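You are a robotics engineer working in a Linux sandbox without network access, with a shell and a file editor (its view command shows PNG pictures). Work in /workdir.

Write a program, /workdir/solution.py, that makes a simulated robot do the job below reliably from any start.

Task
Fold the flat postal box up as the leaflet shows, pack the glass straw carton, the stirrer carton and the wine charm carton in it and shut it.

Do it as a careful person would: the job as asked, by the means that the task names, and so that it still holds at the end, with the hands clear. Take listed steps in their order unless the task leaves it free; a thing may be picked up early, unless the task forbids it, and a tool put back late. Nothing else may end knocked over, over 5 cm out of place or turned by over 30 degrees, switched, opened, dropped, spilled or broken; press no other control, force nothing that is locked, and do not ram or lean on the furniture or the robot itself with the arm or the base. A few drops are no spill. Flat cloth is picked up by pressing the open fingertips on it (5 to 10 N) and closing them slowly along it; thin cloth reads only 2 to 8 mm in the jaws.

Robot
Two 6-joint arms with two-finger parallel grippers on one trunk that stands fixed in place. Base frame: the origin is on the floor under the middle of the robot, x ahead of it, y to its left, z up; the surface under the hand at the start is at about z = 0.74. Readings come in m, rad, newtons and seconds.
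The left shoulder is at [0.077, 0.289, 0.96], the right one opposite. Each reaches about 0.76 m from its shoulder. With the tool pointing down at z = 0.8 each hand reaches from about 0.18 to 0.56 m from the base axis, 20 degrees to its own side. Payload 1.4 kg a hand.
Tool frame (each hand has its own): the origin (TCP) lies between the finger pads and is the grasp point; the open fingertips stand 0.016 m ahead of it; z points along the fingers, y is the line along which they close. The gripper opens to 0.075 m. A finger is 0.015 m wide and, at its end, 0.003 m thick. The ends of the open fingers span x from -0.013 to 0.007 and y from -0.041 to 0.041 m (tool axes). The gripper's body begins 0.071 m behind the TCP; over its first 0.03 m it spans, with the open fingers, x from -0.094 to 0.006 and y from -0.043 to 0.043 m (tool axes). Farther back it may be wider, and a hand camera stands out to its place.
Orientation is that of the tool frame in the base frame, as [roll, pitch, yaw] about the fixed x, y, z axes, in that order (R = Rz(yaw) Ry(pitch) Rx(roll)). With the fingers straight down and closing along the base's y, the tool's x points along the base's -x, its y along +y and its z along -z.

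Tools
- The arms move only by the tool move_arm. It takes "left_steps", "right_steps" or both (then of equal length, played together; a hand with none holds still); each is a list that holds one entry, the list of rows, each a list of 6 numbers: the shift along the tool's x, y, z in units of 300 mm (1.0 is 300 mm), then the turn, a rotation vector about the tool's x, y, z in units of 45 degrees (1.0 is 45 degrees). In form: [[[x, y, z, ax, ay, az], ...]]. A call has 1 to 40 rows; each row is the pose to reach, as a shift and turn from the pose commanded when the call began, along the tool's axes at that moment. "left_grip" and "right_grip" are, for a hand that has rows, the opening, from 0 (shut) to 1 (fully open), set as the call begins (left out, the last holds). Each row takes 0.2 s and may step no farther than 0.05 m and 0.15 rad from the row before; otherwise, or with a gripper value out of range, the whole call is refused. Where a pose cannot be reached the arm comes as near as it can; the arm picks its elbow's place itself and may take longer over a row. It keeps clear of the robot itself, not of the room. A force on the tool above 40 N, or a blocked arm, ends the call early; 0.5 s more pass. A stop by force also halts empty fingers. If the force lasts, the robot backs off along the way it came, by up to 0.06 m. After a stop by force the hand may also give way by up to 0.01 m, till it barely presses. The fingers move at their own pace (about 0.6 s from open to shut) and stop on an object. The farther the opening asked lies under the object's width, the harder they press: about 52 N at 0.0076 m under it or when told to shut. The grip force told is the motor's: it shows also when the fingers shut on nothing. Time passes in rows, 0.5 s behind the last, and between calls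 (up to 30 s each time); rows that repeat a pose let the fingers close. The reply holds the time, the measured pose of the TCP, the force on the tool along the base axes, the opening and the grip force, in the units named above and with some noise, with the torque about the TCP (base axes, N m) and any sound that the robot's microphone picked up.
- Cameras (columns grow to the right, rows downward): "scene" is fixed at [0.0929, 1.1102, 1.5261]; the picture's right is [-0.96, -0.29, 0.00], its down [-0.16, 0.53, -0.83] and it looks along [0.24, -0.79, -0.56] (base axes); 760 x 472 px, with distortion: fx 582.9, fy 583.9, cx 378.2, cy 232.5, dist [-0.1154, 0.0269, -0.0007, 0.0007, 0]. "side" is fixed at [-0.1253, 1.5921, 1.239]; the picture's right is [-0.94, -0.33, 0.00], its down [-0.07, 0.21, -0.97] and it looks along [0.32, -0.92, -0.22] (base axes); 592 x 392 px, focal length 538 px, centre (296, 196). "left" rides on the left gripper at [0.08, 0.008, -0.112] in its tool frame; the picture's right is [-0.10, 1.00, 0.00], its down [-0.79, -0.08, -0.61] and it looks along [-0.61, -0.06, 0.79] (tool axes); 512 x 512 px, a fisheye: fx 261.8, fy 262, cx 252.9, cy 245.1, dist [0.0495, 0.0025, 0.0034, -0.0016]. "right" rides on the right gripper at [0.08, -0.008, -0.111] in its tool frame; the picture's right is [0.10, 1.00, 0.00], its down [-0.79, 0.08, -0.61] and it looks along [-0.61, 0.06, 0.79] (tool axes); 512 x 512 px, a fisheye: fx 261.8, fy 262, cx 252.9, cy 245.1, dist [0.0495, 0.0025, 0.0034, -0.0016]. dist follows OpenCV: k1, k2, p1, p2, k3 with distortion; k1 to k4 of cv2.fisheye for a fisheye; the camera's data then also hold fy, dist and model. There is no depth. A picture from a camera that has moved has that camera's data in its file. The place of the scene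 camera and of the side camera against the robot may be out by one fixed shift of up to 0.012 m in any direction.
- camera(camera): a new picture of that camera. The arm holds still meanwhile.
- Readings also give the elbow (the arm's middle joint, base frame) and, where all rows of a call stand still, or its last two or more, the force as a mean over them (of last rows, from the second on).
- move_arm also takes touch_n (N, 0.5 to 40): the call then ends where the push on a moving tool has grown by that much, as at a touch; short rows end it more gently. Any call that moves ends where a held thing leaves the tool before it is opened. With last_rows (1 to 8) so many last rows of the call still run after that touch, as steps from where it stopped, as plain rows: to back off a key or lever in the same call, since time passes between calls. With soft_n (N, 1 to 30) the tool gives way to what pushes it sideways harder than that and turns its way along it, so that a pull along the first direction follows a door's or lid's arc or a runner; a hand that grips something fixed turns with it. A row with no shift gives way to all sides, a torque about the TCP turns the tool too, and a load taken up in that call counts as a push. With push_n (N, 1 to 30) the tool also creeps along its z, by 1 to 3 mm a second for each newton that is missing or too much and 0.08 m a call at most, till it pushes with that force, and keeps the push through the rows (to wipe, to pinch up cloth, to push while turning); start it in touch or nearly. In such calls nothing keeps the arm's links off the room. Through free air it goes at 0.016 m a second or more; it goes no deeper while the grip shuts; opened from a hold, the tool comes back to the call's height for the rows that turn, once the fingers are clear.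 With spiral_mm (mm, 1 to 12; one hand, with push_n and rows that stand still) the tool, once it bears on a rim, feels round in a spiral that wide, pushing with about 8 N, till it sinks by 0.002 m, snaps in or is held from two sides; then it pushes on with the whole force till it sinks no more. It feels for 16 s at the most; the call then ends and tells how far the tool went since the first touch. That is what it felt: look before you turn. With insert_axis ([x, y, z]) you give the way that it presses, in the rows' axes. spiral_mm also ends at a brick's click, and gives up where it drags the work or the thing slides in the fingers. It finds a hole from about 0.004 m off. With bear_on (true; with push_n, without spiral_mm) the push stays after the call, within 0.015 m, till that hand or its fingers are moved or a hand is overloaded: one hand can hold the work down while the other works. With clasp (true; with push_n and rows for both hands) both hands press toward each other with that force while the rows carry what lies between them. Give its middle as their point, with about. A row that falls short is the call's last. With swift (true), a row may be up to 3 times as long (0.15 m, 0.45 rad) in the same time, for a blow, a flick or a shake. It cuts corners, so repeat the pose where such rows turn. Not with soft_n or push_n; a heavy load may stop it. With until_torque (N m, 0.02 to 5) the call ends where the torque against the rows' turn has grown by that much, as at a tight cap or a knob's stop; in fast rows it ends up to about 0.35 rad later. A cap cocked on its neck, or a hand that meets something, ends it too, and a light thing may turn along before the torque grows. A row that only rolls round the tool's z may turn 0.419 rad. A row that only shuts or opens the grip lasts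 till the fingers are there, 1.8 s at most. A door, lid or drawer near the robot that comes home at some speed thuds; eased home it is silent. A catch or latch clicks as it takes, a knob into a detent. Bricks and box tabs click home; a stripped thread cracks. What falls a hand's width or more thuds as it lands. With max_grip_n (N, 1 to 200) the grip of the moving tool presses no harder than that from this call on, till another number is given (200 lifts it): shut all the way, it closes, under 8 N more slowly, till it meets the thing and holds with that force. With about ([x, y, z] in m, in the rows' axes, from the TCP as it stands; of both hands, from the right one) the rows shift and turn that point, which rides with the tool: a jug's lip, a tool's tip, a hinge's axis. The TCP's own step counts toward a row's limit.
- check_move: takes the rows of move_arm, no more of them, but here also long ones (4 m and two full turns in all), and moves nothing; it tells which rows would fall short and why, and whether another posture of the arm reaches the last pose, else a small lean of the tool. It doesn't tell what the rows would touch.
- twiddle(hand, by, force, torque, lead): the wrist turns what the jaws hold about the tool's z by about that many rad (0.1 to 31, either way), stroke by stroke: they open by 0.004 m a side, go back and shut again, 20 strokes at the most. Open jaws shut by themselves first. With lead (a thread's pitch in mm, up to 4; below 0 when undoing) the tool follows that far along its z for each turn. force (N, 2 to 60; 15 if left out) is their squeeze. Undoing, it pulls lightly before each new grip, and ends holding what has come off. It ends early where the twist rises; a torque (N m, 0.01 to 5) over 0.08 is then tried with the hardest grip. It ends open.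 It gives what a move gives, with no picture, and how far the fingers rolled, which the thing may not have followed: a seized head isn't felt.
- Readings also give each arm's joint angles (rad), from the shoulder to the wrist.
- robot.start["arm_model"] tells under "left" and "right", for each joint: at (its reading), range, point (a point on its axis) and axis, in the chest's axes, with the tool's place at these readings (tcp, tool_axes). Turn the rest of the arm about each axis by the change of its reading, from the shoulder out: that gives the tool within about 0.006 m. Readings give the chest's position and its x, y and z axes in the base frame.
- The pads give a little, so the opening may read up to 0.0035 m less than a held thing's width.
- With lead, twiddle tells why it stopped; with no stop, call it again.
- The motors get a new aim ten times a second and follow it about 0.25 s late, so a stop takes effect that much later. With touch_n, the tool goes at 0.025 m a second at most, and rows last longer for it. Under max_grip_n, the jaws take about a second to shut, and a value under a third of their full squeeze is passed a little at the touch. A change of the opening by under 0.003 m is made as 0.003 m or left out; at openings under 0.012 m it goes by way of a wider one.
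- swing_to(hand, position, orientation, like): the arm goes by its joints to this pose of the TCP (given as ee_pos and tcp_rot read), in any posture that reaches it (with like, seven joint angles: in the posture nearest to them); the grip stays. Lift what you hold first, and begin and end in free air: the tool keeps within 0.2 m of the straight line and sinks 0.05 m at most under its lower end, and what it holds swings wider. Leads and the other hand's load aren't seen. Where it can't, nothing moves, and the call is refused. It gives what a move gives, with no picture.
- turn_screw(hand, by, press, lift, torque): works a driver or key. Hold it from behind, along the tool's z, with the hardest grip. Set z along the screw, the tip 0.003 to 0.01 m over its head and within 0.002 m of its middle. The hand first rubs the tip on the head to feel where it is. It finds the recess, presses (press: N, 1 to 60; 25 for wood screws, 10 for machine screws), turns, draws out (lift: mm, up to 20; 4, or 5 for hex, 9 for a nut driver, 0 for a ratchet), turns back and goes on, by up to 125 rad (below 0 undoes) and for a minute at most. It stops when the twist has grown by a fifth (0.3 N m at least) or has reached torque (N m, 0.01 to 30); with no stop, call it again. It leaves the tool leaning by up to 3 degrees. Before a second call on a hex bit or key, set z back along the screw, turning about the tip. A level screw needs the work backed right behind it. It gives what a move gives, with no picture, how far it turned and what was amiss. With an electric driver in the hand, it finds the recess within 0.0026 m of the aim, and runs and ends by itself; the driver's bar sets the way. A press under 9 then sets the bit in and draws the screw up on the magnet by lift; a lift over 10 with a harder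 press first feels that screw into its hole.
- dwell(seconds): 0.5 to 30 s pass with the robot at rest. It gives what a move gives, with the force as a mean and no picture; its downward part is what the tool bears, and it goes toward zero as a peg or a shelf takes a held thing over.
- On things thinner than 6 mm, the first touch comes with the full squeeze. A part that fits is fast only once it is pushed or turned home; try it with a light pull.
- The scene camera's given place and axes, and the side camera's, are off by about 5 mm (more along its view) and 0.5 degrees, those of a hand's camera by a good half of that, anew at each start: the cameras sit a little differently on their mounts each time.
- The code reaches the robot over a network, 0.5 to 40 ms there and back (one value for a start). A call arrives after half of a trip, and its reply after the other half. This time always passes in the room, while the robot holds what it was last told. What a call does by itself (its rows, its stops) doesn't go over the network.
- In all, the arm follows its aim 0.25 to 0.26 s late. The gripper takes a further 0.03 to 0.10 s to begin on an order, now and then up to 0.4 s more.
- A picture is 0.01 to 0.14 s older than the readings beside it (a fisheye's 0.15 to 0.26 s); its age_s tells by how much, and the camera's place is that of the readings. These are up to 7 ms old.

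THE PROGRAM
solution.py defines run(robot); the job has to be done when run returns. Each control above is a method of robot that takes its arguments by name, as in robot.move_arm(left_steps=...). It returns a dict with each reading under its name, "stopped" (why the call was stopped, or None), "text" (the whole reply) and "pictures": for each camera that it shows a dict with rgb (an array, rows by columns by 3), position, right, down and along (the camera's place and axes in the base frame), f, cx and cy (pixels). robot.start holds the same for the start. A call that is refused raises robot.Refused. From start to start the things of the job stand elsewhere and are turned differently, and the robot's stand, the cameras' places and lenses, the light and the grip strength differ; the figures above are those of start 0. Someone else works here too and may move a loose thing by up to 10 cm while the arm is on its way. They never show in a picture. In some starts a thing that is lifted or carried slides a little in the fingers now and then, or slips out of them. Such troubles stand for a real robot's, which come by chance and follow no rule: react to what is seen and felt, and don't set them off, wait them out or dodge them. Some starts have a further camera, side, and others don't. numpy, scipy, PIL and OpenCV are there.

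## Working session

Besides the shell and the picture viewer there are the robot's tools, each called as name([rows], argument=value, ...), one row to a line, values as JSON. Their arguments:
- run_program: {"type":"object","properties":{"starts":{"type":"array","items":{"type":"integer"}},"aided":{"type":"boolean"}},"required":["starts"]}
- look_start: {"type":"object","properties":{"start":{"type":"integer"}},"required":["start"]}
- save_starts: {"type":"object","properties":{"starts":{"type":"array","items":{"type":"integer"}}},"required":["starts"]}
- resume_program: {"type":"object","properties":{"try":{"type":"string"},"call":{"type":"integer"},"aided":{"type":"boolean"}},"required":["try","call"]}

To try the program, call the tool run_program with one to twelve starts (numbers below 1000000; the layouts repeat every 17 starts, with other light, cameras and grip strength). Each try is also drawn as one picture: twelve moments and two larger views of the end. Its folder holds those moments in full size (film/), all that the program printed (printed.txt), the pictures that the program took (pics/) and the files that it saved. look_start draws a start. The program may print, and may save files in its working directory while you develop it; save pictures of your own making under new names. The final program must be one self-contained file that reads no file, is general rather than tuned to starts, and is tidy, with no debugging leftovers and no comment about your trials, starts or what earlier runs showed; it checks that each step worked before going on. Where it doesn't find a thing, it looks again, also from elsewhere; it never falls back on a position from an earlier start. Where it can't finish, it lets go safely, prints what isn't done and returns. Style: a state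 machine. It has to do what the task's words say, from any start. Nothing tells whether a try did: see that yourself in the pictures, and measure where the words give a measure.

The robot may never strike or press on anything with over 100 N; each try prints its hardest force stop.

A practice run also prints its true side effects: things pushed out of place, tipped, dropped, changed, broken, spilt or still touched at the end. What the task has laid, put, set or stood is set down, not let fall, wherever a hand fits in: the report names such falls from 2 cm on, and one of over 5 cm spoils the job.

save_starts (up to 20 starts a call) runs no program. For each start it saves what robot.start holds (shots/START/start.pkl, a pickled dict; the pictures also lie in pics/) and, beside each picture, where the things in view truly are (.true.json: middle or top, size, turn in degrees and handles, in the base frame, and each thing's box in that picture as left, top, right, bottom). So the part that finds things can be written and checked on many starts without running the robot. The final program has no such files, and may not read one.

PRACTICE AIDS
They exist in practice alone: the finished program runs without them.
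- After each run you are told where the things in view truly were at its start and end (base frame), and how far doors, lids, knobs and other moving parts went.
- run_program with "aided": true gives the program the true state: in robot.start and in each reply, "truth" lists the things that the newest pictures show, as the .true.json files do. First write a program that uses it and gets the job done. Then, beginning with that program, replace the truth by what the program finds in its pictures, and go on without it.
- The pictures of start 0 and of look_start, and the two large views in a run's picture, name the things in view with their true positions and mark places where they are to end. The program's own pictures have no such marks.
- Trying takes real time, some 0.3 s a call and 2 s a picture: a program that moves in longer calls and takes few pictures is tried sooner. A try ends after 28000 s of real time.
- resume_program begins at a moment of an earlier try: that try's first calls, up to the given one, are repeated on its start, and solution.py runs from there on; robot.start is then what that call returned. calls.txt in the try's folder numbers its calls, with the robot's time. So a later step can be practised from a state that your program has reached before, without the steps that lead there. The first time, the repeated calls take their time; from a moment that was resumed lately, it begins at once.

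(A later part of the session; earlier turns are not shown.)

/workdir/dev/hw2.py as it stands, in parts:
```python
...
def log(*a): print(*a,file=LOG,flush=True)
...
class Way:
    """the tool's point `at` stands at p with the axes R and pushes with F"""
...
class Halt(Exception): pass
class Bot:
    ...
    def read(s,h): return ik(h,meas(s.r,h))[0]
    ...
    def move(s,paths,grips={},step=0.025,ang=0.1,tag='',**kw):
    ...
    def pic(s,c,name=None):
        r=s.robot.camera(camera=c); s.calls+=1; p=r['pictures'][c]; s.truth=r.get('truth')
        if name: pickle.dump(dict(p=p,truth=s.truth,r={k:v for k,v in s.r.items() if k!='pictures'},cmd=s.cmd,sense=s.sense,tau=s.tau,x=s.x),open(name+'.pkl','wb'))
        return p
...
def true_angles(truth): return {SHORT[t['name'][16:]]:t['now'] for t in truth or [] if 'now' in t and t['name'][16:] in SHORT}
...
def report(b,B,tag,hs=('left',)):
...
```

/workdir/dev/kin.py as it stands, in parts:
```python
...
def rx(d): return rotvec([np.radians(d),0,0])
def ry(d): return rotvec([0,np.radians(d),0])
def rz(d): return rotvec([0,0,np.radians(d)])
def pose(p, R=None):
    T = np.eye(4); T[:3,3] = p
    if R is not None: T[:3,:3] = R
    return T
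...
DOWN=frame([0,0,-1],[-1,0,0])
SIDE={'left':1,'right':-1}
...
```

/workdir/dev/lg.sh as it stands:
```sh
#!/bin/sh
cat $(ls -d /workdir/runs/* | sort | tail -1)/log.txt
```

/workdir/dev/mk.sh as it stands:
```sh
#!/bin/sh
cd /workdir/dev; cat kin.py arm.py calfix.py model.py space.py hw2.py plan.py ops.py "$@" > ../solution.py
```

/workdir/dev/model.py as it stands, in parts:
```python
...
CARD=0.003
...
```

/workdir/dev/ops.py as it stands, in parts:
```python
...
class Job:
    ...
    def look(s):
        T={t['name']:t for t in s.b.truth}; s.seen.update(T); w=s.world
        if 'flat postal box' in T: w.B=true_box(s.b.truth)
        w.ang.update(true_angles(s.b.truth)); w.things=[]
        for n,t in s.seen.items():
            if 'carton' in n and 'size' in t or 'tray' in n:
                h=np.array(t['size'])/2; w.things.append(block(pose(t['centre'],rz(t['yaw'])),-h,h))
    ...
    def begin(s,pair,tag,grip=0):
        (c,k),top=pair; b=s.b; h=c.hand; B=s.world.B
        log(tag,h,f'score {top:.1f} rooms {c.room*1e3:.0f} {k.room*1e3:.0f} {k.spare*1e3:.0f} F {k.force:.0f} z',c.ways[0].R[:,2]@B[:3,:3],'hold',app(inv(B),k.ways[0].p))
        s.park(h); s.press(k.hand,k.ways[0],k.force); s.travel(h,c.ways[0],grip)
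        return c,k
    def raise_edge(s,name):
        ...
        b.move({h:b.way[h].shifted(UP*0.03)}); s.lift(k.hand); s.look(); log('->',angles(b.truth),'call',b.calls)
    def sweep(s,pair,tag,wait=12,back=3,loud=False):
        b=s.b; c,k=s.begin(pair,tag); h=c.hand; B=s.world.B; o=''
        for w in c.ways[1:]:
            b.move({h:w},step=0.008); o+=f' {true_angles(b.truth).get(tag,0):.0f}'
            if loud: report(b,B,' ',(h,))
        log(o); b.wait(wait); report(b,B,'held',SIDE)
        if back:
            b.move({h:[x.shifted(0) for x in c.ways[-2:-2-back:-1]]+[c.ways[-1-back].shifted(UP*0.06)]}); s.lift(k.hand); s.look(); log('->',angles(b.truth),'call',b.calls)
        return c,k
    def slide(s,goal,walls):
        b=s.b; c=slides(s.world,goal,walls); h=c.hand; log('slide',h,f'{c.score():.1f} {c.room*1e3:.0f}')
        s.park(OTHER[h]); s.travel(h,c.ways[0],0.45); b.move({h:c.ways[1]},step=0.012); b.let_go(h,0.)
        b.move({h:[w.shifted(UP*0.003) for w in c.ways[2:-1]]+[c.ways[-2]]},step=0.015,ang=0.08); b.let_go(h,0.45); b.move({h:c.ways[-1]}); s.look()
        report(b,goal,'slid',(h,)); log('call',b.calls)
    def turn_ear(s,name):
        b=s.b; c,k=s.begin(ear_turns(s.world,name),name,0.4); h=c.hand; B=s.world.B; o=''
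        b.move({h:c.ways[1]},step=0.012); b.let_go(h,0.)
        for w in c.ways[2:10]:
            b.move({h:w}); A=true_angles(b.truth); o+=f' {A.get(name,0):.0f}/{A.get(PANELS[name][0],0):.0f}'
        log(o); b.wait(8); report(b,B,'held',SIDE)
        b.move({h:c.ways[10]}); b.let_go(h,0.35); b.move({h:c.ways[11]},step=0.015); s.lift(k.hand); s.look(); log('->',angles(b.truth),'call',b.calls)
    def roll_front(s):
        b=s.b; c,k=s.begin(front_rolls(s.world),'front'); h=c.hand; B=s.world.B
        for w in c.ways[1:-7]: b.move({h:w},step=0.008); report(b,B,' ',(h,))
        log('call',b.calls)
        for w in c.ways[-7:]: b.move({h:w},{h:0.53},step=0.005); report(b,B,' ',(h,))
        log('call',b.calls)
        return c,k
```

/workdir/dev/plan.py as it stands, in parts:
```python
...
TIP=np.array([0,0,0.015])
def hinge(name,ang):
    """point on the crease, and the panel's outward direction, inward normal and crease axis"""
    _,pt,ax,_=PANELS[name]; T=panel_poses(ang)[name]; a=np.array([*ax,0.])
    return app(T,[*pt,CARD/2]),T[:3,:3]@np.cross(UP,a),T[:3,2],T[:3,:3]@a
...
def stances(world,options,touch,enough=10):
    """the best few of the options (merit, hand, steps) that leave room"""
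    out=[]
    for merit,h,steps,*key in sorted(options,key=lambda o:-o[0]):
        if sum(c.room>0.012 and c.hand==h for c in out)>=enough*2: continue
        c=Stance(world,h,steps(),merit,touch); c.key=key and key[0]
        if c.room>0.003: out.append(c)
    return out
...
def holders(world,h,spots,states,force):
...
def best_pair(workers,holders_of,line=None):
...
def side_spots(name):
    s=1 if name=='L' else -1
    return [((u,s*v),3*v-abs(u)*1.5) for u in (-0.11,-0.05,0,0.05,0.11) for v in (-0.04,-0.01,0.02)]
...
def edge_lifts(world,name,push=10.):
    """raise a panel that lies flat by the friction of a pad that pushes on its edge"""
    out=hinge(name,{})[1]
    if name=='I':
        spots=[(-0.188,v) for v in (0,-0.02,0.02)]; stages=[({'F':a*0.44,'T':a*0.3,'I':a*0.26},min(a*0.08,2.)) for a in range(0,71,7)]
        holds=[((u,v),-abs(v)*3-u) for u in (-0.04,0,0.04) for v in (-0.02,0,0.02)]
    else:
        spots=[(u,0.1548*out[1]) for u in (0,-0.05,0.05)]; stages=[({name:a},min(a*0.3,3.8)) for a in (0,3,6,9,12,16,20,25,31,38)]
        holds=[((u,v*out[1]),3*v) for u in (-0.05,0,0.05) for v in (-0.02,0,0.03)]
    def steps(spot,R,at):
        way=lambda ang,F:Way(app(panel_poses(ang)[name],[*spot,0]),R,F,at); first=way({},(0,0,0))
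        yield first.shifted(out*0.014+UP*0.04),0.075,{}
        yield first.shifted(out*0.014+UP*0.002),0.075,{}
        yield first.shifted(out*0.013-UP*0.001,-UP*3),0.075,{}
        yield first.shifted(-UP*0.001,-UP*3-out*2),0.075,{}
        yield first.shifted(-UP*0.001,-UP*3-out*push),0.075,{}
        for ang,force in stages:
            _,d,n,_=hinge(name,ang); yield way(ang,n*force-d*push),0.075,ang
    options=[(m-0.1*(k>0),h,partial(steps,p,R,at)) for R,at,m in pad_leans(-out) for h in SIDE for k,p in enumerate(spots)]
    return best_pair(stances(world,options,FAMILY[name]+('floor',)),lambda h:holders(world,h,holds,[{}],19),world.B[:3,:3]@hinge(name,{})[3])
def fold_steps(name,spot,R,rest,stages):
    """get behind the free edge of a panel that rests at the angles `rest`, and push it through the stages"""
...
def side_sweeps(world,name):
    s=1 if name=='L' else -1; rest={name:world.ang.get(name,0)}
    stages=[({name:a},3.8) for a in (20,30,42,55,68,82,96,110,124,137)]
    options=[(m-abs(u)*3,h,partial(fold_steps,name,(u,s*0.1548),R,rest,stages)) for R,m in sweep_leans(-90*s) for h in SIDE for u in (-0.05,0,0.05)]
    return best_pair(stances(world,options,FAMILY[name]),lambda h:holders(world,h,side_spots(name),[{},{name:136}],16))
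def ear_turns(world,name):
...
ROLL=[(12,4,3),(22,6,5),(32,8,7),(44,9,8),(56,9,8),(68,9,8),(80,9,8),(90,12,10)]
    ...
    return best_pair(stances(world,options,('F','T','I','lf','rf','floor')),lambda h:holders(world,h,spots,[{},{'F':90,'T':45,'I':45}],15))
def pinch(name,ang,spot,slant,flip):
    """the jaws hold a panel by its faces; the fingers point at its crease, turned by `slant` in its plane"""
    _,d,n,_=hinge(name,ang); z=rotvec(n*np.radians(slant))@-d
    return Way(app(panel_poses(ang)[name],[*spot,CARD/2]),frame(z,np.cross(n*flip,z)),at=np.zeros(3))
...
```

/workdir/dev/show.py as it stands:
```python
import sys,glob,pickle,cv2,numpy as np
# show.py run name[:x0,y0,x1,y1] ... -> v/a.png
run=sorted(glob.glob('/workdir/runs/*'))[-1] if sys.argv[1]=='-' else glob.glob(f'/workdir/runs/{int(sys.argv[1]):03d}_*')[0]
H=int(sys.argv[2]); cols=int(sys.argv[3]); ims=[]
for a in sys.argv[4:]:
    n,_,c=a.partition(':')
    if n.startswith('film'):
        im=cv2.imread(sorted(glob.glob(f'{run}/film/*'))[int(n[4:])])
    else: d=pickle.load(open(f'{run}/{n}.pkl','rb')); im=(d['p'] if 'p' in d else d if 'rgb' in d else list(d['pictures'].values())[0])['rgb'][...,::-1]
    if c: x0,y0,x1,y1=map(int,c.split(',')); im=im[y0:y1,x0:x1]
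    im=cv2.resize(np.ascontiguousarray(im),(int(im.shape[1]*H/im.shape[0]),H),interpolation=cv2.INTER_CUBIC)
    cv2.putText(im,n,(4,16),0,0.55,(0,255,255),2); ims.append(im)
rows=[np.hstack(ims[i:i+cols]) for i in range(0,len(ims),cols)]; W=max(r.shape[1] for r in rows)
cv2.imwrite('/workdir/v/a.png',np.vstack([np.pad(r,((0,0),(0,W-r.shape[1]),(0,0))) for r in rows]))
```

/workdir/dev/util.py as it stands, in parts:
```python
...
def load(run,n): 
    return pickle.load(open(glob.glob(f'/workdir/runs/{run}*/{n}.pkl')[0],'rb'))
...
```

resume_program(try="033_start0", call=116, aided=true)

```text
start 0: the program ran to its end; ended at 416 s after 90 calls; force stops 0; side effects: none; picture: runs/034_start0/film.png
truly, at the start (base frame, m): flat postal box middle [0.393, 0.166, 0.741], turned -92.0 degrees; glass straw carton middle [0.25, -0.158, 0.753], turned 71.0 degrees; flat postal box inside top [0.395, 0.166, 0.743], turned -92.0 degrees; stirrer carton middle [0.319, -0.185, 0.753], turned 68.0 degrees; wine charm carton middle [0.387, -0.213, 0.754], turned 65.0 degrees; white order tray middle [0.319, -0.185, 0.746], turned 68.0 degrees; flat postal box front wall middle [0.29, 0.169, 0.741], turned to -0.0 degrees (shut 90.0, open 0.0); flat postal box wall top middle [0.26, 0.17, 0.741], turned to -0.0 degrees (shut 90.0, open 0.0); flat postal box right front ear middle [0.287, 0.041, 0.741], turned to -0.0 degrees (shut 90.0, open 0.0); flat postal box inner wall middle [0.231, 0.171, 0.741], turned to 0.0 degrees (shut 90.0, open 0.0); flat postal box right side middle [0.39, 0.038, 0.741], turned to 0.0 degrees (shut 90.0, open 0.0); flat postal box left front ear middle [0.295, 0.297, 0.741], turned to -0.0 degrees (shut 90.0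, open 0.0); flat postal box back wall middle [0.497, 0.162, 0.741], turned to -0.0 degrees (shut 90.0, open 0.0); flat postal box left side middle [0.397, 0.294, 0.741], turned to 0.0 degrees (shut 90.0, open 0.0); flat postal box right back ear middle [0.492, 0.035, 0.741], turned to 0.0 degrees (shut 90.0, open 0.0); flat postal box left back ear middle [0.5, 0.29, 0.741], turned to 0.0 degrees (shut 90.0, open 0.0)
truly, at the end (base frame, m): flat postal box middle [0.406, 0.189, 0.741], turned -5.0 degrees; glass straw carton middle [0.25, -0.158, 0.753], turned 71.0 degrees; flat postal box inside top [0.406, 0.191, 0.743], turned -5.0 degrees; stirrer carton middle [0.319, -0.185, 0.753], turned 68.0 degrees; wine charm carton middle [0.387, -0.213, 0.754], turned 65.0 degrees; flat postal box left back ear middle [0.336, 0.275, 0.772], turned to 79.3 degrees (shut 90.0, open 0.0); flat postal box back wall middle [0.415, 0.292, 0.742], turned to 0.1 degrees (shut 90.0, open 0.0); flat postal box left side middle [0.301, 0.199, 0.768], turned to 81.1 degrees (shut 90.0, open 0.0); flat postal box right back ear middle [0.491, 0.26, 0.773], turned to 79.6 degrees (shut 90.0, open 0.0); flat postal box right side middle [0.512, 0.18, 0.768], turned to 79.0 degrees (shut 90.0, open 0.0); flat postal box wall top middle [0.394, 0.057, 0.747], turned to -0.8 degrees (shut 90.0, open 0.0); flat postal box left front ear middle [0.322, 0.118, 0.772], turned to 79.2 degrees (shut 90.0, open 0.0); flat postal box inner wall middle [0.391, 0.028, 0.75], turned to -0.4 degrees (shut 90.0, open 0.0); flat postal box front wall middle [0.397, 0.087, 0.744], turned to 6.1 degrees (shut 90.0, open 0.0); flat postal box right front ear middle [0.477, 0.103, 0.773], turned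 to 76.7 degrees (shut 90.0, open 0.0); flat postal box lid middle [0.424, 0.39, 0.742], turned to -0.1 degrees (shut 90.0, open 0.0)
truly, parts that move: flat postal box front wall turns from 90 (shut) to 0 (open) degrees: -0 at the start, -1.3 to 24.8 on the way, 6.1 at the end; flat postal box wall top turns from 90 (shut) to 0 (open) degrees: -0 at the start, -0.8 to 11.4 on the way, -0.8 at the end; flat postal box right front ear turns from 90 (shut) to 0 (open) degrees: -0 at the start, -0.2 to 130.7 on the way, 76.7 at the end; flat postal box inner wall turns from 90 (shut) to 0 (open) degrees: 0 at the start, -0.4 to 10.3 on the way, -0.4 at the end; flat postal box right side turns from 90 (shut) to 0 (open) degrees: 0 at the start, 0 to 87.7 on the way, 79 at the end; flat postal box left front ear turns from 90 (shut) to 0 (open) degrees: -0 at the start, -1 to 134.6 on the way, 79.2 at the end; flat postal box back wall turns from 90 (shut) to 0 (open) degrees: -0 at the start, -0.8 to 0.4 on the way, 0.1 at the end; flat postal box left side turns from 90 (shut) to 0 (open) degrees: 0 at the start, 0 to 87.8 on the way, 81.1 at the end
```

```bash
/workdir/dev/lg.sh
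```

```text
rf left score 0.9 rooms 8 46 22 F 8 z [ 0.      0.0349 -0.9994] hold [-0.165  0.     0.001]
 -0/86 19/86 38/86 57/86 76/86 96/86 114/86 130/85
held t=269 | l (-45 -77 41) e(1 0 -2) F(0 -2 -1) g2 | r (-161 -1 5) e(4 -1 4) F(-1 0 -10) g0 | box 3 -4 2 -1 0 L=81 R=85 lf=79 rf=131 lb=-1
-> L=81 R=79 lf=79 rf=77 lb=-1 call 135
lb left score 1.7 rooms 23 58 39 F 8 z [-0.     -0.0349 -0.9994] hold [-0.165  0.     0.001]
 -1/87 18/87 38/87 57/87 77/87 96/86 115/86 134/86
held t=310 | l (46 79 42) e(0 1 -1) F(-0 -0 1) g2 | r (-164 -0 5) e(1 -0 4) F(1 -0 -9) g0 | box 1 2 2 1 0 L=86 R=79 lf=79 rf=77 lb=135
-> F=-1 L=81 lf=79 rf=77 lb=79 call 154
rb left score 1.5 rooms 19 46 21 F 8 z [-0.2588  0.0342 -0.9653] hold [-0.165 -0.     0.001]
 0/86 19/86 38/86 58/87 77/87 96/87 116/86 135/86
held t=349 | l (42 -73 42) e(1 -1 -1) F(-0 0 1) g2 | r (-164 -1 5) e(1 -1 4) F(1 -0 -10) g0 | box 0 -1 3 -1 0 R=86 lf=79 rf=77 lb=79 rb=135 B=-1
-> R=79 lf=79 rf=77 lb=79 rb=80 call 173
slide left 1.0 29
slid t=372 | l (2 115 86) e(2 -0 -1) F(-1 3 5) g34 | box -1 3 2 0 0 L=81 R=79 lf=79 rf=77 lb=79 rb=80
call 180
lift I right score 1.5 rooms 24 26 24 F 19 z [ 0.0687 -0.1736 -0.9824] hold [0.04  0.02  0.001]
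1.0: 0.1=0.3/0.0/0.2 0.5=0.6/0.0/0.2 1.2=1.0/0.0/0.2 1.0=1.1/0.0/0.2 1.4=1.3/0.0/0.2 3.9=2.3/0.5/0.2 5.9=3.0/1.0/0.7 6.5=3.1/1.2/0.8 | 0.8/1.2/0.9 | 1.2/1.2/0.9 5.1/3.3/2.8(1,3) 10.3/8.1/7.2(-1,2) 15.8/11.4/10.3(-0,-1) 20.2/11.4/10.3(6,-9) 23.4/11.4/10.3(15,-17) 24.8/11.4/10.3(21,-21)
-> F=6 T=-1 L=81 R=79 lf=79 rf=77 lb=79 rb=80 call 206
calls 206
```

```bash
cd /workdir/dev; cat > e1.py <<'EOF'
START='0'; RESUME=(34,206)
def experiment(b):
    j=Job(b); j.look(); w=j.world
    c,k=j.roll_front()
    b.pic('scene','a'); b.pic('side','b')
EOF
sed -i "s/stages=\[({'F':a\*0.44,'T':a\*0.3,'I':a\*0.26},min(a\*0.08,2.)) for a in range(0,71,7)\]/stages=[({'F':a,'T':min(a*0.7,11),'I':min(a*0.62,10)},min(a*0.2,2.)) for a in range(0,31,3)]/" plan.py; grep -n "min(a\*0.7,11)" plan.py | cut -c1-60
./mk.sh e1.py
```

```text
120:        spots=[(-0.188,v) for v in (0,-0.02,0.02)]; stag
```

resume_program(try="034_start0", call=206, aided=true)

```text
start 0: the program ran to its end; ended at 452 s after 24 calls; force stops 0; side effects: postal box is still touched; postal box roll is still touched; postal box inner is still touched; picture: runs/035_start0/film.png
truly, at the start (base frame, m): flat postal box middle [0.393, 0.166, 0.741], turned -92.0 degrees; glass straw carton middle [0.25, -0.158, 0.753], turned 71.0 degrees; flat postal box inside top [0.395, 0.166, 0.743], turned -92.0 degrees; stirrer carton middle [0.319, -0.185, 0.753], turned 68.0 degrees; wine charm carton middle [0.387, -0.213, 0.754], turned 65.0 degrees; white order tray middle [0.319, -0.185, 0.746], turned 68.0 degrees; flat postal box front wall middle [0.29, 0.169, 0.741], turned to -0.0 degrees (shut 90.0, open 0.0); flat postal box wall top middle [0.26, 0.17, 0.741], turned to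 -0.0 degrees (shut 90.0, open 0.0); flat postal box right front ear middle [0.287, 0.041, 0.741], turned to -0.0 degrees (shut 90.0, open 0.0); flat postal box inner wall middle [0.231, 0.171, 0.741], turned to 0.0 degrees (shut 90.0, open 0.0); flat postal box right side middle [0.39, 0.038, 0.741], turned to 0.0 degrees (shut 90.0, open 0.0); flat postal box left front ear middle [0.295, 0.297, 0.741], turned to -0.0 degrees (shut 90.0, open 0.0); flat postal box back wall middle [0.497, 0.162, 0.741], turned to -0.0 degrees (shut 90.0, open 0.0); flat postal box left side middle [0.397, 0.294, 0.741], turned to 0.0 degrees (shut 90.0, open 0.0); flat postal box right back ear middle [0.492, 0.035, 0.741], turned to 0.0 degrees (shut 90.0, open 0.0); flat postal box left back ear middle [0.5, 0.29, 0.741], turned to 0.0 degrees (shut 90.0, open 0.0)
truly, at the end (base frame, m): flat postal box middle [0.406, 0.19, 0.741], turned -5.0 degrees; glass straw carton middle [0.25, -0.158, 0.753], turned 71.0 degrees; flat postal box inside top [0.406, 0.191, 0.743], turned -5.0 degrees; stirrer carton middle [0.319, -0.185, 0.753], turned 68.0 degrees; wine charm carton middle [0.387, -0.213, 0.754], turned 65.0 degrees; flat postal box inner wall middle [0.404, 0.164, 0.795], turned to 6.5 degrees (shut 90.0, open 0.0); flat postal box wall top middle [0.401, 0.135, 0.792], turned to 58.8 degrees (shut 90.0, open 0.0); flat postal box back wall middle [0.415, 0.293, 0.741], turned to 0.1 degrees (shut 90.0, open 0.0); flat postal box front wall middle [0.4, 0.122, 0.767], turned to 109.9 degrees (shut 90.0, open 0.0); flat postal box left back ear middle [0.325, 0.276, 0.778], turned to 79.3 degrees (shut 90.0, open 0.0); flat postal box right back ear middle [0.502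, 0.26, 0.778], turned to 79.5 degrees (shut 90.0, open 0.0); flat postal box left front ear middle [0.301, 0.151, 0.772], turned to 150.5 degrees (shut 90.0, open 0.0); flat postal box right front ear middle [0.503, 0.133, 0.772], turned to 150.4 degrees (shut 90.0, open 0.0); flat postal box left side middle [0.293, 0.2, 0.765], turned to 61.8 degrees (shut 90.0, open 0.0); flat postal box right side middle [0.52, 0.179, 0.765], turned to 61.8 degrees (shut 90.0, open 0.0); flat postal box lid middle [0.424, 0.39, 0.742], turned to -0.1 degrees (shut 90.0, open 0.0)
truly, parts that move: flat postal box front wall turns from 90 (shut) to 0 (open) degrees: -0 at the start, -1.3 to 109.9 on the way, 109.9 at the end; flat postal box wall top turns from 90 (shut) to 0 (open) degrees: -0 at the start, -1.7 to 58.9 on the way, 58.8 at the end; flat postal box right front ear turns from 90 (shut) to 0 (open) degrees: -0 at the start, -0.2 to 150.4 on the way, 150.4 at the end; flat postal box inner wall turns from 90 (shut) to 0 (open) degrees: 0 at the start, -1.4 to 13.4 on the way, 6.5 at the end; flat postal box right side turns from 90 (shut) to 0 (open) degrees: 0 at the start, 0 to 87.7 on the way, 61.8 at the end; flat postal box left front ear turns from 90 (shut) to 0 (open) degrees: -0 at the start, -0 to 150.5 on the way, 150.5 at the end; flat postal box back wall turns from 90 (shut) to 0 (open) degrees: -0 at the start, -0.8 to 0.4 on the way, 0.1 at the end; flat postal box left side turns from 90 (shut) to 0 (open) degrees: 0 at the start, 0 to 87.8 on the way, 61.8 at the end
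```

```bash
/workdir/dev/lg.sh | sed 's/L=8[0-9] R=[78][0-9] //; s/lb=79 rb=80//'
```

```text
front right score 1.3 rooms 21 26 18 F 15 z [ 0.433 -0.5   -0.75 ] hold [0.055 0.    0.001]
  t=433 | r (-202 2 10) e(1 2 -0) F(-0 -0 -0) g0 | box -0 -0 1 0 0 F=6 T=-1 lf=79 rf=77 
  t=434 | r (-188 5 9) e(-1 5 -0) F(9 -3 -5) g0 | box -0 -0 1 0 0 F=5 T=-2 I=-1 lf=79 rf=77 
  t=435 | r (-187 5 23) e(-3 5 -5) F(7 -1 1) g0 | box 1 0 1 0 0 F=11 lf=79 rf=77 
  t=436 | r (-181 6 44) e(-6 6 -6) F(7 -2 -1) g0 | box 1 0 1 0 0 F=18 T=4 I=3 lf=79 rf=77 
  t=437 | r (-173 6 61) e(-10 6 -8) F(8 -4 -2) g0 | box 1 0 1 0 0 F=24 T=7 I=6 lf=79 rf=77 
  t=439 | r (-157 6 80) e(-12 6 -7) F(8 -4 -2) g0 | box 1 0 1 0 0 F=33 T=12 I=11 lf=79 rf=77 
  t=440 | r (-128 -2 90) e(-2 -2 2) F(5 -1 -1) g0 | box 1 0 1 0 0 F=55 T=9 I=8 lf=81 rf=79 
  t=441 | r (-109 1 95) e(-2 1 -1) F(4 -1 -1) g0 | box 1 0 1 0 0 F=68 T=8 I=7 L=78 R=76 lf=84 rf=83 
  t=442 | r (-88 2 100) e(-2 2 -1) F(4 -1 -1) g0 | box 1 0 1 0 0 F=81 T=7 I=6 L=78 R=75 lf=87 rf=87 
  t=444 | r (-69 2 99) e(-3 2 -1) F(3 -1 -1) g0 | box 1 0 1 0 0 F=91 T=9 I=7 L=78 R=75 lf=95 rf=94 
call 221
  t=445 | r (-44 4 97) e(11 4 10) F(1 0 -3) g40 | box 1 0 1 0 0 F=94 T=24 I=13 L=78 R=75 lf=112 rf=107 
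  t=446 | r (-35 1 86) e(10 1 12) F(-1 1 -5) g40 | box 1 0 1 0 0 F=95 T=40 I=12 L=77 R=75 lf=118 rf=111 
  t=448 | r (-27 0 82) e(15 0 23) F(1 -1 -9) g40 | box 1 0 1 0 0 F=102 T=42 I=7 L=69 R=72 lf=137 rf=146 
  t=449 | r (-22 1 76) e(19 1 30) F(3 -2 -10) g40 | box 1 0 1 0 0 F=105 T=45 I=6 L=68 R=69 lf=146 rf=150 
  t=450 | r (-18 1 70) e(21 1 33) F(5 -3 -11) g40 | box 1 0 1 0 0 F=107 T=50 I=6 L=66 R=66 lf=149 rf=150 
  t=451 | r (-15 2 64) e(23 2 38) F(5 -3 -11) g40 | box 1 0 1 0 0 F=109 T=55 I=6 L=63 R=64 lf=149 rf=150 
  t=452 | r (-13 1 60) e(25 1 41) F(5 -3 -11) g40 | box 1 0 1 0 0 F=110 T=59 I=6 L=62 R=62 lf=150 rf=150 
call 228
calls 230
```

```bash
cd /workdir/dev; python3 show.py - 480 2 a:230,130,530,380 b:150,120,450,370
```

```text
(no output)
```

View /workdir/v/a.png

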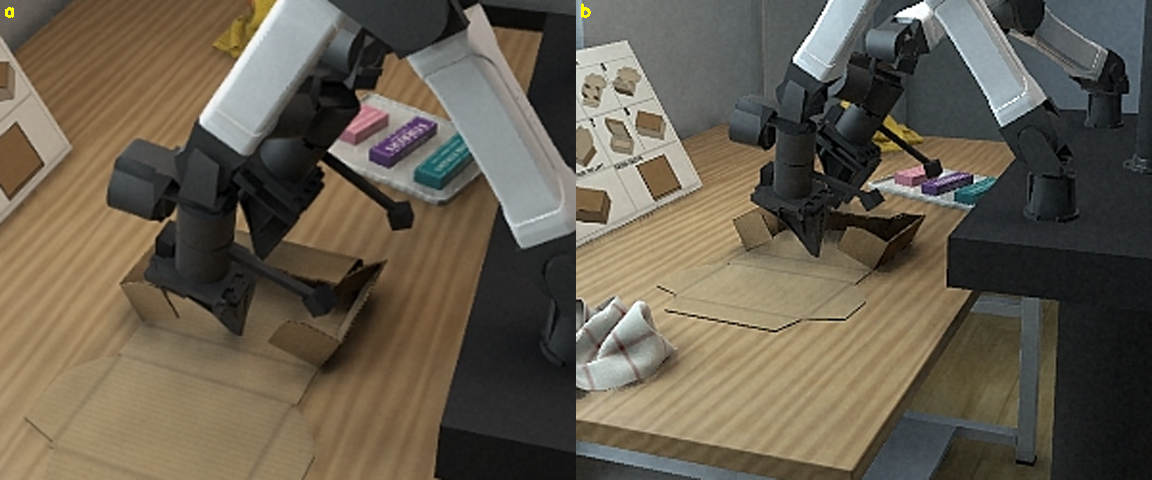

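```bash
cd /workdir/runs; grep -o "[LR]=1[3-9][0-9]" */log.txt | sort | uniq -c | sort -k2 | tail -40; grep -h -E "L=13[5-9]|L=14" 02[0-6]*/log.txt 01*/log.txt | cut -c1-200 | tail -12
```

```text
      1 017_start0/log.txt:L=130
      1 017_start0/log.txt:L=137
      1 017_start0/log.txt:L=141
      1 017_start0/log.txt:L=144
      1 017_start0/log.txt:L=145
      1 017_start0/log.txt:L=148
      1 018_start0/log.txt:L=130
      1 018_start0/log.txt:L=132
      1 020_start0/log.txt:L=134
      1 020_start0/log.txt:L=136
      1 021_start0/log.txt:L=133
      1 021_start0/log.txt:L=134
      1 021_start0/log.txt:R=131
      1 021_start0/log.txt:R=132
      1 023_start0/log.txt:L=136
      1 032_start0/log.txt:L=136
      1 032_start0/log.txt:R=133
held t=92 | l (0 77 28) e(0 3 -3) F(-2 -2 -0) g0 | r (-51 26 9) e(-1 6 8) F(-1 -2 -15) g0 | box 1 1 1 -0 0 L=136 lf=-2 lb=-2
held t=103 | l (1 76 28) e(1 3 -3) F(-2 -3 -1) g0 | r (0 21 5) e(0 1 4) F(-0 -0 -16) g0 | box 0 0 1 0 0 L=136 lf=-3 lb=-3
sw150 [-1.3, 3.4, 8.4] t=339 | l (-3 73 30) e(-3 5 4) F(2 -3 -8) g0 | box 1 1 1 -0 0 L=137 R=5 lf=-4 lb=-4
sw170 [-1.4, 3.7, 12.5] t=351 | l (-4 73 24) e(-4 11 12) F(5 -4 -17) g0 | box 1 2 1 -0 0 L=141 R=5 lf=-13 lb=-13
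sw180 [-1.6, 3.1, 15.8] t=363 | l (-4 73 22) e(-4 13 17) F(7 -4 -22) g0 | box 2 2 1 -0 0 L=144 R=5 lf=-18 lb=-18
sw180 [-0.6, 3.2, 15.8] t=376 | l (-3 73 22) e(-3 12 16) F(6 -3 -21) g0 | box 2 2 1 -0 0 L=145 R=5 lf=-23 lb=-23
held10 [-0.4, 2.9, 14.7] t=386 | l (-2 72 20) e(-2 11 15) F(5 -3 -19) g0 | box 2 2 1 -0 0 L=148 R=5 lf=-32 lb=-32
```

```bash
cd /workdir/runs; cut -c1-170 017_start0/log.txt | tail -42 | sed 's/| r ([^|]*|/|/'
```

```text
under t=282 | l (-1 150 0) e(-1 1 -2) F(0 -0 1) g0 | box 0 0 1 -0 0 L=16 R=5
sw30 t=284 | l (-1 145 17) e(-1 6 -2) F(-0 -3 3) g0 | box 0 0 1 -0 0 L=35 R=5
sw50 t=285 | l (-1 134 30) e(-1 3 -0) F(0 -4 2) g0 | box 0 0 1 -0 0 L=55 R=5
sw70 t=286 | l (-0 118 38) e(-0 -1 -0) F(-0 -3 1) g0 | box 0 0 1 -0 0 L=76 R=5
sw110 [-2.3, 4.7, 4.2] t=288 | l (-1 92 39) e(-1 1 -3) F(-1 -4 1) g0 | box 0 0 1 -0 0 L=108 R=5
back t=290 | l (1 132 24) e(1 -7 5) F(1 -0 -1) g0 | box 0 0 1 -0 0 L=55 R=5
L=55 R=5
sw110 [-4.4, 3.6, 2.1] t=298 | l (0 90 39) e(0 -1 -2) F(-1 -3 1) g0 | box 0 0 1 -0 0 L=110 R=5
held10 [0.2, 3.4, 2.1] t=308 | l (0 90 39) e(0 -2 -2) F(-1 -3 2) g0 | box 0 0 1 -0 0 L=111 R=5
back t=310 | l (1 131 22) e(1 -8 4) F(0 0 1) g0 | box 1 0 1 -0 0 L=65 R=5
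L=65 R=5
sw110 [-0.9, 3.0, 3.1] t=318 | l (-1 88 39) e(-1 -3 -3) F(-1 -3 2) g0 | box 1 1 1 -0 0 L=114 R=5
back t=320 | l (2 131 23) e(2 -8 5) F(0 0 1) g0 | box 1 1 1 -0 0 L=66 R=5
L=66 R=5
sw130 [1.0, 2.1, 3.4] t=328 | l (-1 77 34) e(-1 -1 -2) F(-1 -3 -0) g0 | box 1 1 1 -0 0 L=130 R=5
back t=331 | l (3 131 24) e(3 -8 6) F(0 -0 -0) g0 | box 1 1 1 -0 0 L=69 R=5
L=69 R=5
sw150 [-1.3, 3.4, 8.4] t=339 | l (-3 73 30) e(-3 5 4) F(2 -3 -8) g0 | box 1 1 1 -0 0 L=137 R=5 lf=-4 lb=-4
back t=342 | l (2 132 24) e(2 -7 6) F(-0 0 1) g0 | box 1 1 1 -0 0 L=74 R=5 lf=-1 lb=-1
L=74 R=5 lf=-1 lb=-1
sw170 [-1.4, 3.7, 12.5] t=351 | l (-4 73 24) e(-4 11 12) F(5 -4 -17) g0 | box 1 2 1 -0 0 L=141 R=5 lf=-13 lb=-13
back t=354 | l (3 131 24) e(3 -8 5) F(-0 0 0) g0 | box 1 2 1 -0 0 L=78 R=5 lf=-1 lb=-1
L=78 R=5 lf=-1 lb=-1
sw180 [-1.6, 3.1, 15.8] t=363 | l (-4 73 22) e(-4 13 17) F(7 -4 -22) g0 | box 2 2 1 -0 0 L=144 R=5 lf=-18 lb=-18
back t=367 | l (2 132 23) e(2 -7 5) F(-0 -0 0) g0 | box 2 2 1 -0 0 L=81 R=5 lf=-6 lb=-6
L=81 R=5 lf=-6 lb=-6
sw180 [-0.6, 3.2, 15.8] t=376 | l (-3 73 22) e(-3 12 16) F(6 -3 -21) g0 | box 2 2 1 -0 0 L=145 R=5 lf=-23 lb=-23
held10 [-0.4, 2.9, 14.7] t=386 | l (-2 72 20) e(-2 11 15) F(5 -3 -19) g0 | box 2 2 1 -0 0 L=148 R=5 lf=-32 lb=-32
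back t=390 | l (2 130 24) e(2 -9 5) F(0 0 1) g0 | box 2 2 1 -0 0 L=88 R=5 lf=-15 lb=-15
L=88 R=5 lf=-15 lb=-15
L=88 R=5 lf=-15 lb=-15
```

```bash
cd /workdir/dev; python3 - <<'EOF'
s=open('plan.py').read()
s=s.replace("stages=[({name:a},3.8) for a in (20,30,42,55,68,82,96,110,124,137)]","stages=[({name:a},3.8) for a in (20,30,42,55,68,82,96,110,124,136)]+[({name:143},11),({name:149},20)]")
s=s.replace("holders(world,h,side_spots(name),[{},{name:136}],16)","holders(world,h,side_spots(name),[{},{name:148}],16)")
old=s[s.index('ROLL=['):s.index('def pinch')]
new='''ROLL=[(12,4,3),(22,8,7),(32,10,9),(44,10,9),(56,9,8),(68,8,7),(80,8,7),(90,12,10)]
# the inner fingertip's place from the front crease, the tool's tilt, the opening, the hinges T and I, the push down and the push on the front wall
DIE=[(0.024,0.091,22,0.066,28,12,0),(0.036,0.080,22,0.066,47,12,0),(0.043,0.068,22,0.066,66,12,0),(0.046,0.056,22,0.060,80,14,0),
     (0.0455,0.046,17,0.051,86,22,3),(0.0435,0.035,11,0.047,88,36,7),(0.041,0.023,5,0.043,90,46,9),(0.0385,0.012,0,0.04,90,52,9)]
def front_rolls(world):
    """sweep the front wall up with shut fingers, then roll the inner wall over it between the opened jaws"""
    rest={k:world.ang.get(k,0) for k in 'FTI'}; crease=np.array([-0.0766,0,CARD/2])
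    def steps(v,roll,side):
        axes=lambda tilt:ry(-tilt)@rx(side)@rz(roll)@DOWN
        yield from fold_steps('I',(-0.188,v),axes(26),rest,[(dict(zip('FTI',a)),3.2) for a in ROLL])
        for u,z,tilt,opening,top,inner,back in DIE:
            R=axes(tilt); ang={'F':90,'T':top,'I':inner}; p=crease+[u,v,z]
            at=TIP+[0,np.sign(R[0,1])*opening/2,0]; outer=p-R@(at-TIP)*2; back=np.array([back,0.,0])
            yield Way(p,R,hinge('I',ang)[2]*6.5+back,at,np.cross(outer-p,back)),opening,ang
    options=[(-abs(v)*6-abs(side)/100,h,partial(steps,v,roll,side)) for h in SIDE for v in (0,-0.025,0.025) for roll in (90,-90) for side in (0,-15,15,-30,30)]
    spots=[((u,v),-abs(v)*3-u*3) for u in (0.03,0.055) for v in (-0.05,-0.025,0,0.025,0.05)]
    return best_pair(stances(world,options,('F','T','I','lf','rf','floor')),lambda h:holders(world,h,spots,[{},{'F':90,'T':45,'I':45}],15))
'''
s=s.replace(old,new)
open('plan.py','w').write(s)
s=open('ops.py').read()
s=s[:s.index('    def roll_front')]+'''    def follow(s,h,ways,grips=None,free=None,loud=None,step=0.008):
        """go through the ways, making up for the give of the arm, except along `free`"""
        b=s.b; ahead=np.zeros(3)
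        for i,w in enumerate(ways):
            for k in range(2):
                b.move({h:Way(w.p+ahead,w.R,w.F,w.at,w.M)},{h:grips[i]} if grips and k==0 else {},step=step); e=b.at(h)-w.p
                if loud is not None: report(b,loud,f' {ahead@loud[:3,:3]*1e3}',(h,))
                if free and free[i] is not None: e-=free[i]*(e@free[i]); ahead-=free[i]*(ahead@free[i])*0.5
                if np.linalg.norm(e)<0.003: break
                ahead=np.clip(ahead-0.7*e,-0.025,0.025)
                if np.linalg.norm(e)<0.006: break
    def roll_front(s):
        b=s.b; c,k=s.begin(front_rolls(s.world),'front'); h=c.hand; B=s.world.B; n=len(DIE)
        for w in c.ways[1:-n]: b.move({h:w},step=0.008); report(b,B,' ',(h,))
        log('call',b.calls)
        s.follow(h,c.ways[-n:],[d[3]/0.075 for d in DIE],[B[:3,0] if d[6] else None for d in DIE],B,0.005)
        log('call',b.calls)
        return c,k
'''
s=s.replace("def sweep(s,pair,tag,wait=12,back=3,loud=False):","def sweep(s,pair,tag,wait=12,back=5,loud=False):")
open('ops.py','w').write(s)
EOF
cat > e1.py <<'EOF'
START='0'; RESUME=(32,28)
def need(ok):
    if not ok: raise Halt('failed')
def experiment(b):
    j=Job(b); j.look(); w=j.world
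    j.sweep(side_sweeps(w,'L'),'L',wait=12)
    j.raise_edge('R'); need(w.ang['R']>4)
    j.sweep(side_sweeps(w,'R'),'R',wait=28)
    j.slide(pose([0.40,0.23,TABLE],rz(85)),'LR')
    for e in ('lf','rf','lb','rb'):
        for k in range(2):
            if w.ang.get(e,0)<65: j.turn_ear(e)
        need(w.ang[e]>55)
    j.slide(pose([0.41,0.19,TABLE],rz(85)),'LR')
    j.raise_edge('I')
EOF
./mk.sh e1.py
```

```text
(no output)
```

resume_program(try="032_start0", call=28, aided=true)

```text
start 0: the program ran to its end; ended at 254 s after 89 calls; force stops 0; side effects: none; picture: runs/036_start0/film.png
truly, at the start (base frame, m): flat postal box middle [0.393, 0.166, 0.741], turned -92.0 degrees; glass straw carton middle [0.25, -0.158, 0.753], turned 71.0 degrees; flat postal box inside top [0.395, 0.166, 0.743], turned -92.0 degrees; stirrer carton middle [0.319, -0.185, 0.753], turned 68.0 degrees; wine charm carton middle [0.387, -0.213, 0.754], turned 65.0 degrees; white order tray middle [0.319, -0.185, 0.746], turned 68.0 degrees; flat postal box front wall middle [0.29, 0.169, 0.741], turned to -0.0 degrees (shut 90.0, open 0.0); flat postal box wall top middle [0.26, 0.17, 0.741], turned to -0.0 degrees (shut 90.0, open 0.0); flat postal box right front ear middle [0.287, 0.041, 0.741], turned to -0.0 degrees (shut 90.0, open 0.0); flat postal box inner wall middle [0.231, 0.171, 0.741], turned to 0.0 degrees (shut 90.0, open 0.0); flat postal box right side middle [0.39, 0.038, 0.741], turned to 0.0 degrees (shut 90.0, open 0.0); flat postal box left front ear middle [0.295, 0.297, 0.741], turned to -0.0 degrees (shut 90.0, open 0.0); flat postal box back wall middle [0.497, 0.162, 0.741], turned to -0.0 degrees (shut 90.0, open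 0.0); flat postal box left side middle [0.397, 0.294, 0.741], turned to 0.0 degrees (shut 90.0, open 0.0); flat postal box right back ear middle [0.492, 0.035, 0.741], turned to 0.0 degrees (shut 90.0, open 0.0); flat postal box left back ear middle [0.5, 0.29, 0.741], turned to 0.0 degrees (shut 90.0, open 0.0)
truly, at the end (base frame, m): flat postal box middle [0.4, 0.226, 0.742], turned -6.0 degrees; glass straw carton middle [0.25, -0.158, 0.753], turned 71.0 degrees; flat postal box inside top [0.4, 0.228, 0.743], turned -6.0 degrees; stirrer carton middle [0.319, -0.185, 0.753], turned 68.0 degrees; wine charm carton middle [0.387, -0.213, 0.754], turned 65.0 degrees; flat postal box left front ear middle [0.318, 0.155, 0.77], turned to 79.7 degrees (shut 90.0, open 0.0); flat postal box inner wall middle [0.384, 0.064, 0.742], turned to 0.4 degrees (shut 90.0, open 0.0); flat postal box left side middle [0.297, 0.236, 0.769], turned to 86.5 degrees (shut 90.0, open 0.0); flat postal box wall top middle [0.387, 0.094, 0.742], turned to 0.4 degrees (shut 90.0, open 0.0); flat postal box right front ear middle [0.509, 0.12, 0.77], turned to -42.3 degrees (shut 90.0, open 0.0); flat postal box front wall middle [0.39, 0.123, 0.742], turned to -1.0 degrees (shut 90.0, open 0.0); flat postal box right side middle [0.498, 0.217, 0.768], turned to 95.0 degrees (shut 90.0, open 0.0); flat postal box left back ear middle [0.287, 0.333, 0.767], turned to -42.6 degrees (shut 90.0, open 0.0); flat postal box back wall middle [0.41, 0.329, 0.742], turned to 0.1 degrees (shut 90.0, open 0.0); flat postal box right back ear middle [0.527, 0.309, 0.77], turned to -42.3 degrees (shut 90.0, open 0.0); white order tray middle [0.319, -0.185, 0.746], turned 68.0 degrees
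truly, parts that move: flat postal box front wall turns from 90 (shut) to 0 (open) degrees: -0 at the start, -2.4 to 0.6 on the way, -1 at the end; flat postal box wall top turns from 90 (shut) to 0 (open) degrees: -0 at the start, -0.2 to 0.9 on the way, 0.4 at the end; flat postal box right front ear turns from 90 (shut) to 0 (open) degrees: -0 at the start, -74.4 to -0 on the way, -42.3 at the end; flat postal box inner wall turns from 90 (shut) to 0 (open) degrees: 0 at the start, 0 to 1.5 on the way, 0.4 at the end; flat postal box right side turns from 90 (shut) to 0 (open) degrees: 0 at the start, 0 to 159.6 on the way, 95 at the end; flat postal box left front ear turns from 90 (shut) to 0 (open) degrees: -0 at the start, -75.9 to 135.1 on the way, 79.7 at the end; flat postal box back wall turns from 90 (shut) to 0 (open) degrees: -0 at the start, -1.1 to 0.7 on the way, 0.1 at the end; flat postal box left side turns from 90 (shut) to 0 (open) degrees: 0 at the start, 0 to 160.2 on the way, 86.5 at the end
```

```bash
/workdir/dev/lg.sh
```

```text
L left score 2.2 rooms 28 34 32 F 16 z [ 0.     -0.5299 -0.848 ] hold [-0.05   0.02   0.001]
 15 13 26 38 52 66 76 93 108 122 135 140 148
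held t=82 | l (3 67 15) e(3 1 -9) F(-4 -7 -10) g0 | r (-49 24 8) e(1 4 7) F(-0 -0 -17) g0 | box 0 1 1 -0 0 L=160 lf=-76 lb=-76
-> L=95 lf=-43 lb=-43 call 49
lift R right score 1.7 rooms 29 22 20 F 19 z [ 0.      0.0698 -0.9976] hold [-0.05   0.02   0.001]
0.9: 1.3=1.2 1.6=2.1 2.9=3.5 | 1.0 | 1.1 5.1(1,2) 11.6(0,2) 15.7(0,-0) 28.3(-1,3) 35.2(2,-2) 35.2(2,-2)
-> L=95 R=14 lf=-43 lb=-43 call 69
R right score 2.2 rooms 28 27 25 F 16 z [ 0.      0.5299 -0.848 ] hold [ 0.    -0.02   0.001]
 14 13 16 27 34 44 57 73 84 102 113 133 138 145
held t=186 | l (-1 -17 1) e(-1 3 0) F(1 -1 -17) g0 | r (-6 -74 15) e(-6 -7 -9) F(1 11 -16) g0 | box -1 2 1 0 0 L=95 R=160 lf=-43 rf=-74 lb=-43 rb=-74
-> L=95 R=96 lf=-43 rf=-42 lb=-43 rb=-42 call 91
slide left 1.0 27
slid t=209 | l (-1 94 86) e(-1 0 -1) F(1 1 3) g34 | box -4 -0 2 -1 0 L=95 R=95 lf=-43 lb=-43 rb=-42
call 98
lf left score 1.0 rooms 11 36 19 F 8 z [-0.1905  0.1414 -0.9715] hold [-0.165 -0.065  0.001]
 -43/88 -17/87 8/86 33/85 59/85 84/85 109/85 135/85
held t=247 | l (-46 77 42) e(1 -0 -1) F(-0 0 1) g2 | r (-164 -64 5) e(1 1 4) F(-0 -0 -8) g0 | box 0 -0 3 -0 1 L=85 R=95 lf=135 rf=-42 lb=-43 rb=-42 B=-1
-> F=-1 L=86 R=95 lf=80 rf=-42 lb=-43 rb=-42 call 117
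Traceback (most recent call last):
  File "solution.py", line 260, in run
    try: experiment(b)
         ~~~~~~~~~~^^^
  File "solution.py", line 585, in experiment
    if w.ang.get(e,0)<65: j.turn_ear(e)
                          ~~~~~~~~~~^^^
  File "solution.py", line 550, in turn_ear
    b=s.b; c,k=s.begin(ear_turns(s.world,name),name,0.4); h=c.hand; B=s.world.B; o=''
               ~~~~~~~^^^^^^^^^^^^^^^^^^^^^^^^^^^^^^^^^^
  File "solution.py", line 514, in begin
    (c,k),top=pair; b=s.b; h=c.hand; B=s.world.B
    ^^^^^
TypeError: cannot unpack non-iterable NoneType object

calls 117
```

```bash
cd /workdir/dev; cat > t3.py <<'EOF'
from off import *
import sys
R=pickle.load(open(glob.glob(f'/workdir/runs/{int(sys.argv[1]):03d}_*/rec.pkl')[0],'rb'))
a,b=int(sys.argv[2]),int(sys.argv[3])
for k in R:
    if a<=k['call']<=b:
        A=true_angles(k['r'].get('truth')); print(k['call'],k['tag'],f"{k['r']['time']:.1f}",' '.join(f'{n}={A.get(n,np.nan):.1f}' for n in sys.argv[4:]))
EOF
python3 t3.py 36 41 50 L lf; python3 t3.py 36 98 117 L lf R
```

```text
41  64.3 L=92.6 lf=0.0
42  65.2 L=108.0 lf=0.0
43  66.2 L=122.3 lf=0.0
44  67.1 L=134.7 lf=-0.8
45  68.2 L=140.1 lf=-10.4
46  69.5 L=147.8 lf=-29.1
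47 dwell 82.0 L=160.2 lf=-75.9
48  85.6 L=95.4 lf=-42.8
49  88.3 L=95.4 lf=-42.8
50  94.4 L=95.4 lf=-42.8
98  209.3 L=95.2 lf=-42.6 R=95.0
99  213.6 L=95.2 lf=-42.6 R=95.0
100  217.7 L=95.2 lf=-42.6 R=95.0
101  220.1 L=95.2 lf=-42.6 R=95.0
102  224.6 L=95.2 lf=-42.6 R=95.0
103  225.9 L=95.2 lf=-42.6 R=95.0
104 open 227.2 L=90.9 lf=-42.9 R=95.0
105  228.0 L=87.5 lf=-43.0 R=95.0
106  229.5 L=87.1 lf=-17.4 R=95.0
107  231.0 L=86.2 lf=7.9 R=95.0
108  232.5 L=85.4 lf=33.3 R=95.0
109  234.1 L=85.3 lf=58.8 R=95.0
110  235.6 L=85.2 lf=84.0 R=95.0
111  237.2 L=85.3 lf=109.3 R=95.0
112  238.7 L=85.3 lf=134.9 R=95.0
113 dwell 247.2 L=85.3 lf=135.1 R=95.0
114  249.8 L=86.4 lf=81.0 R=95.0
115 open 251.1 L=86.5 lf=79.7 R=95.0
116  252.2 L=86.5 lf=79.7 R=95.0
117  254.3 L=86.5 lf=79.7 R=95.0
```

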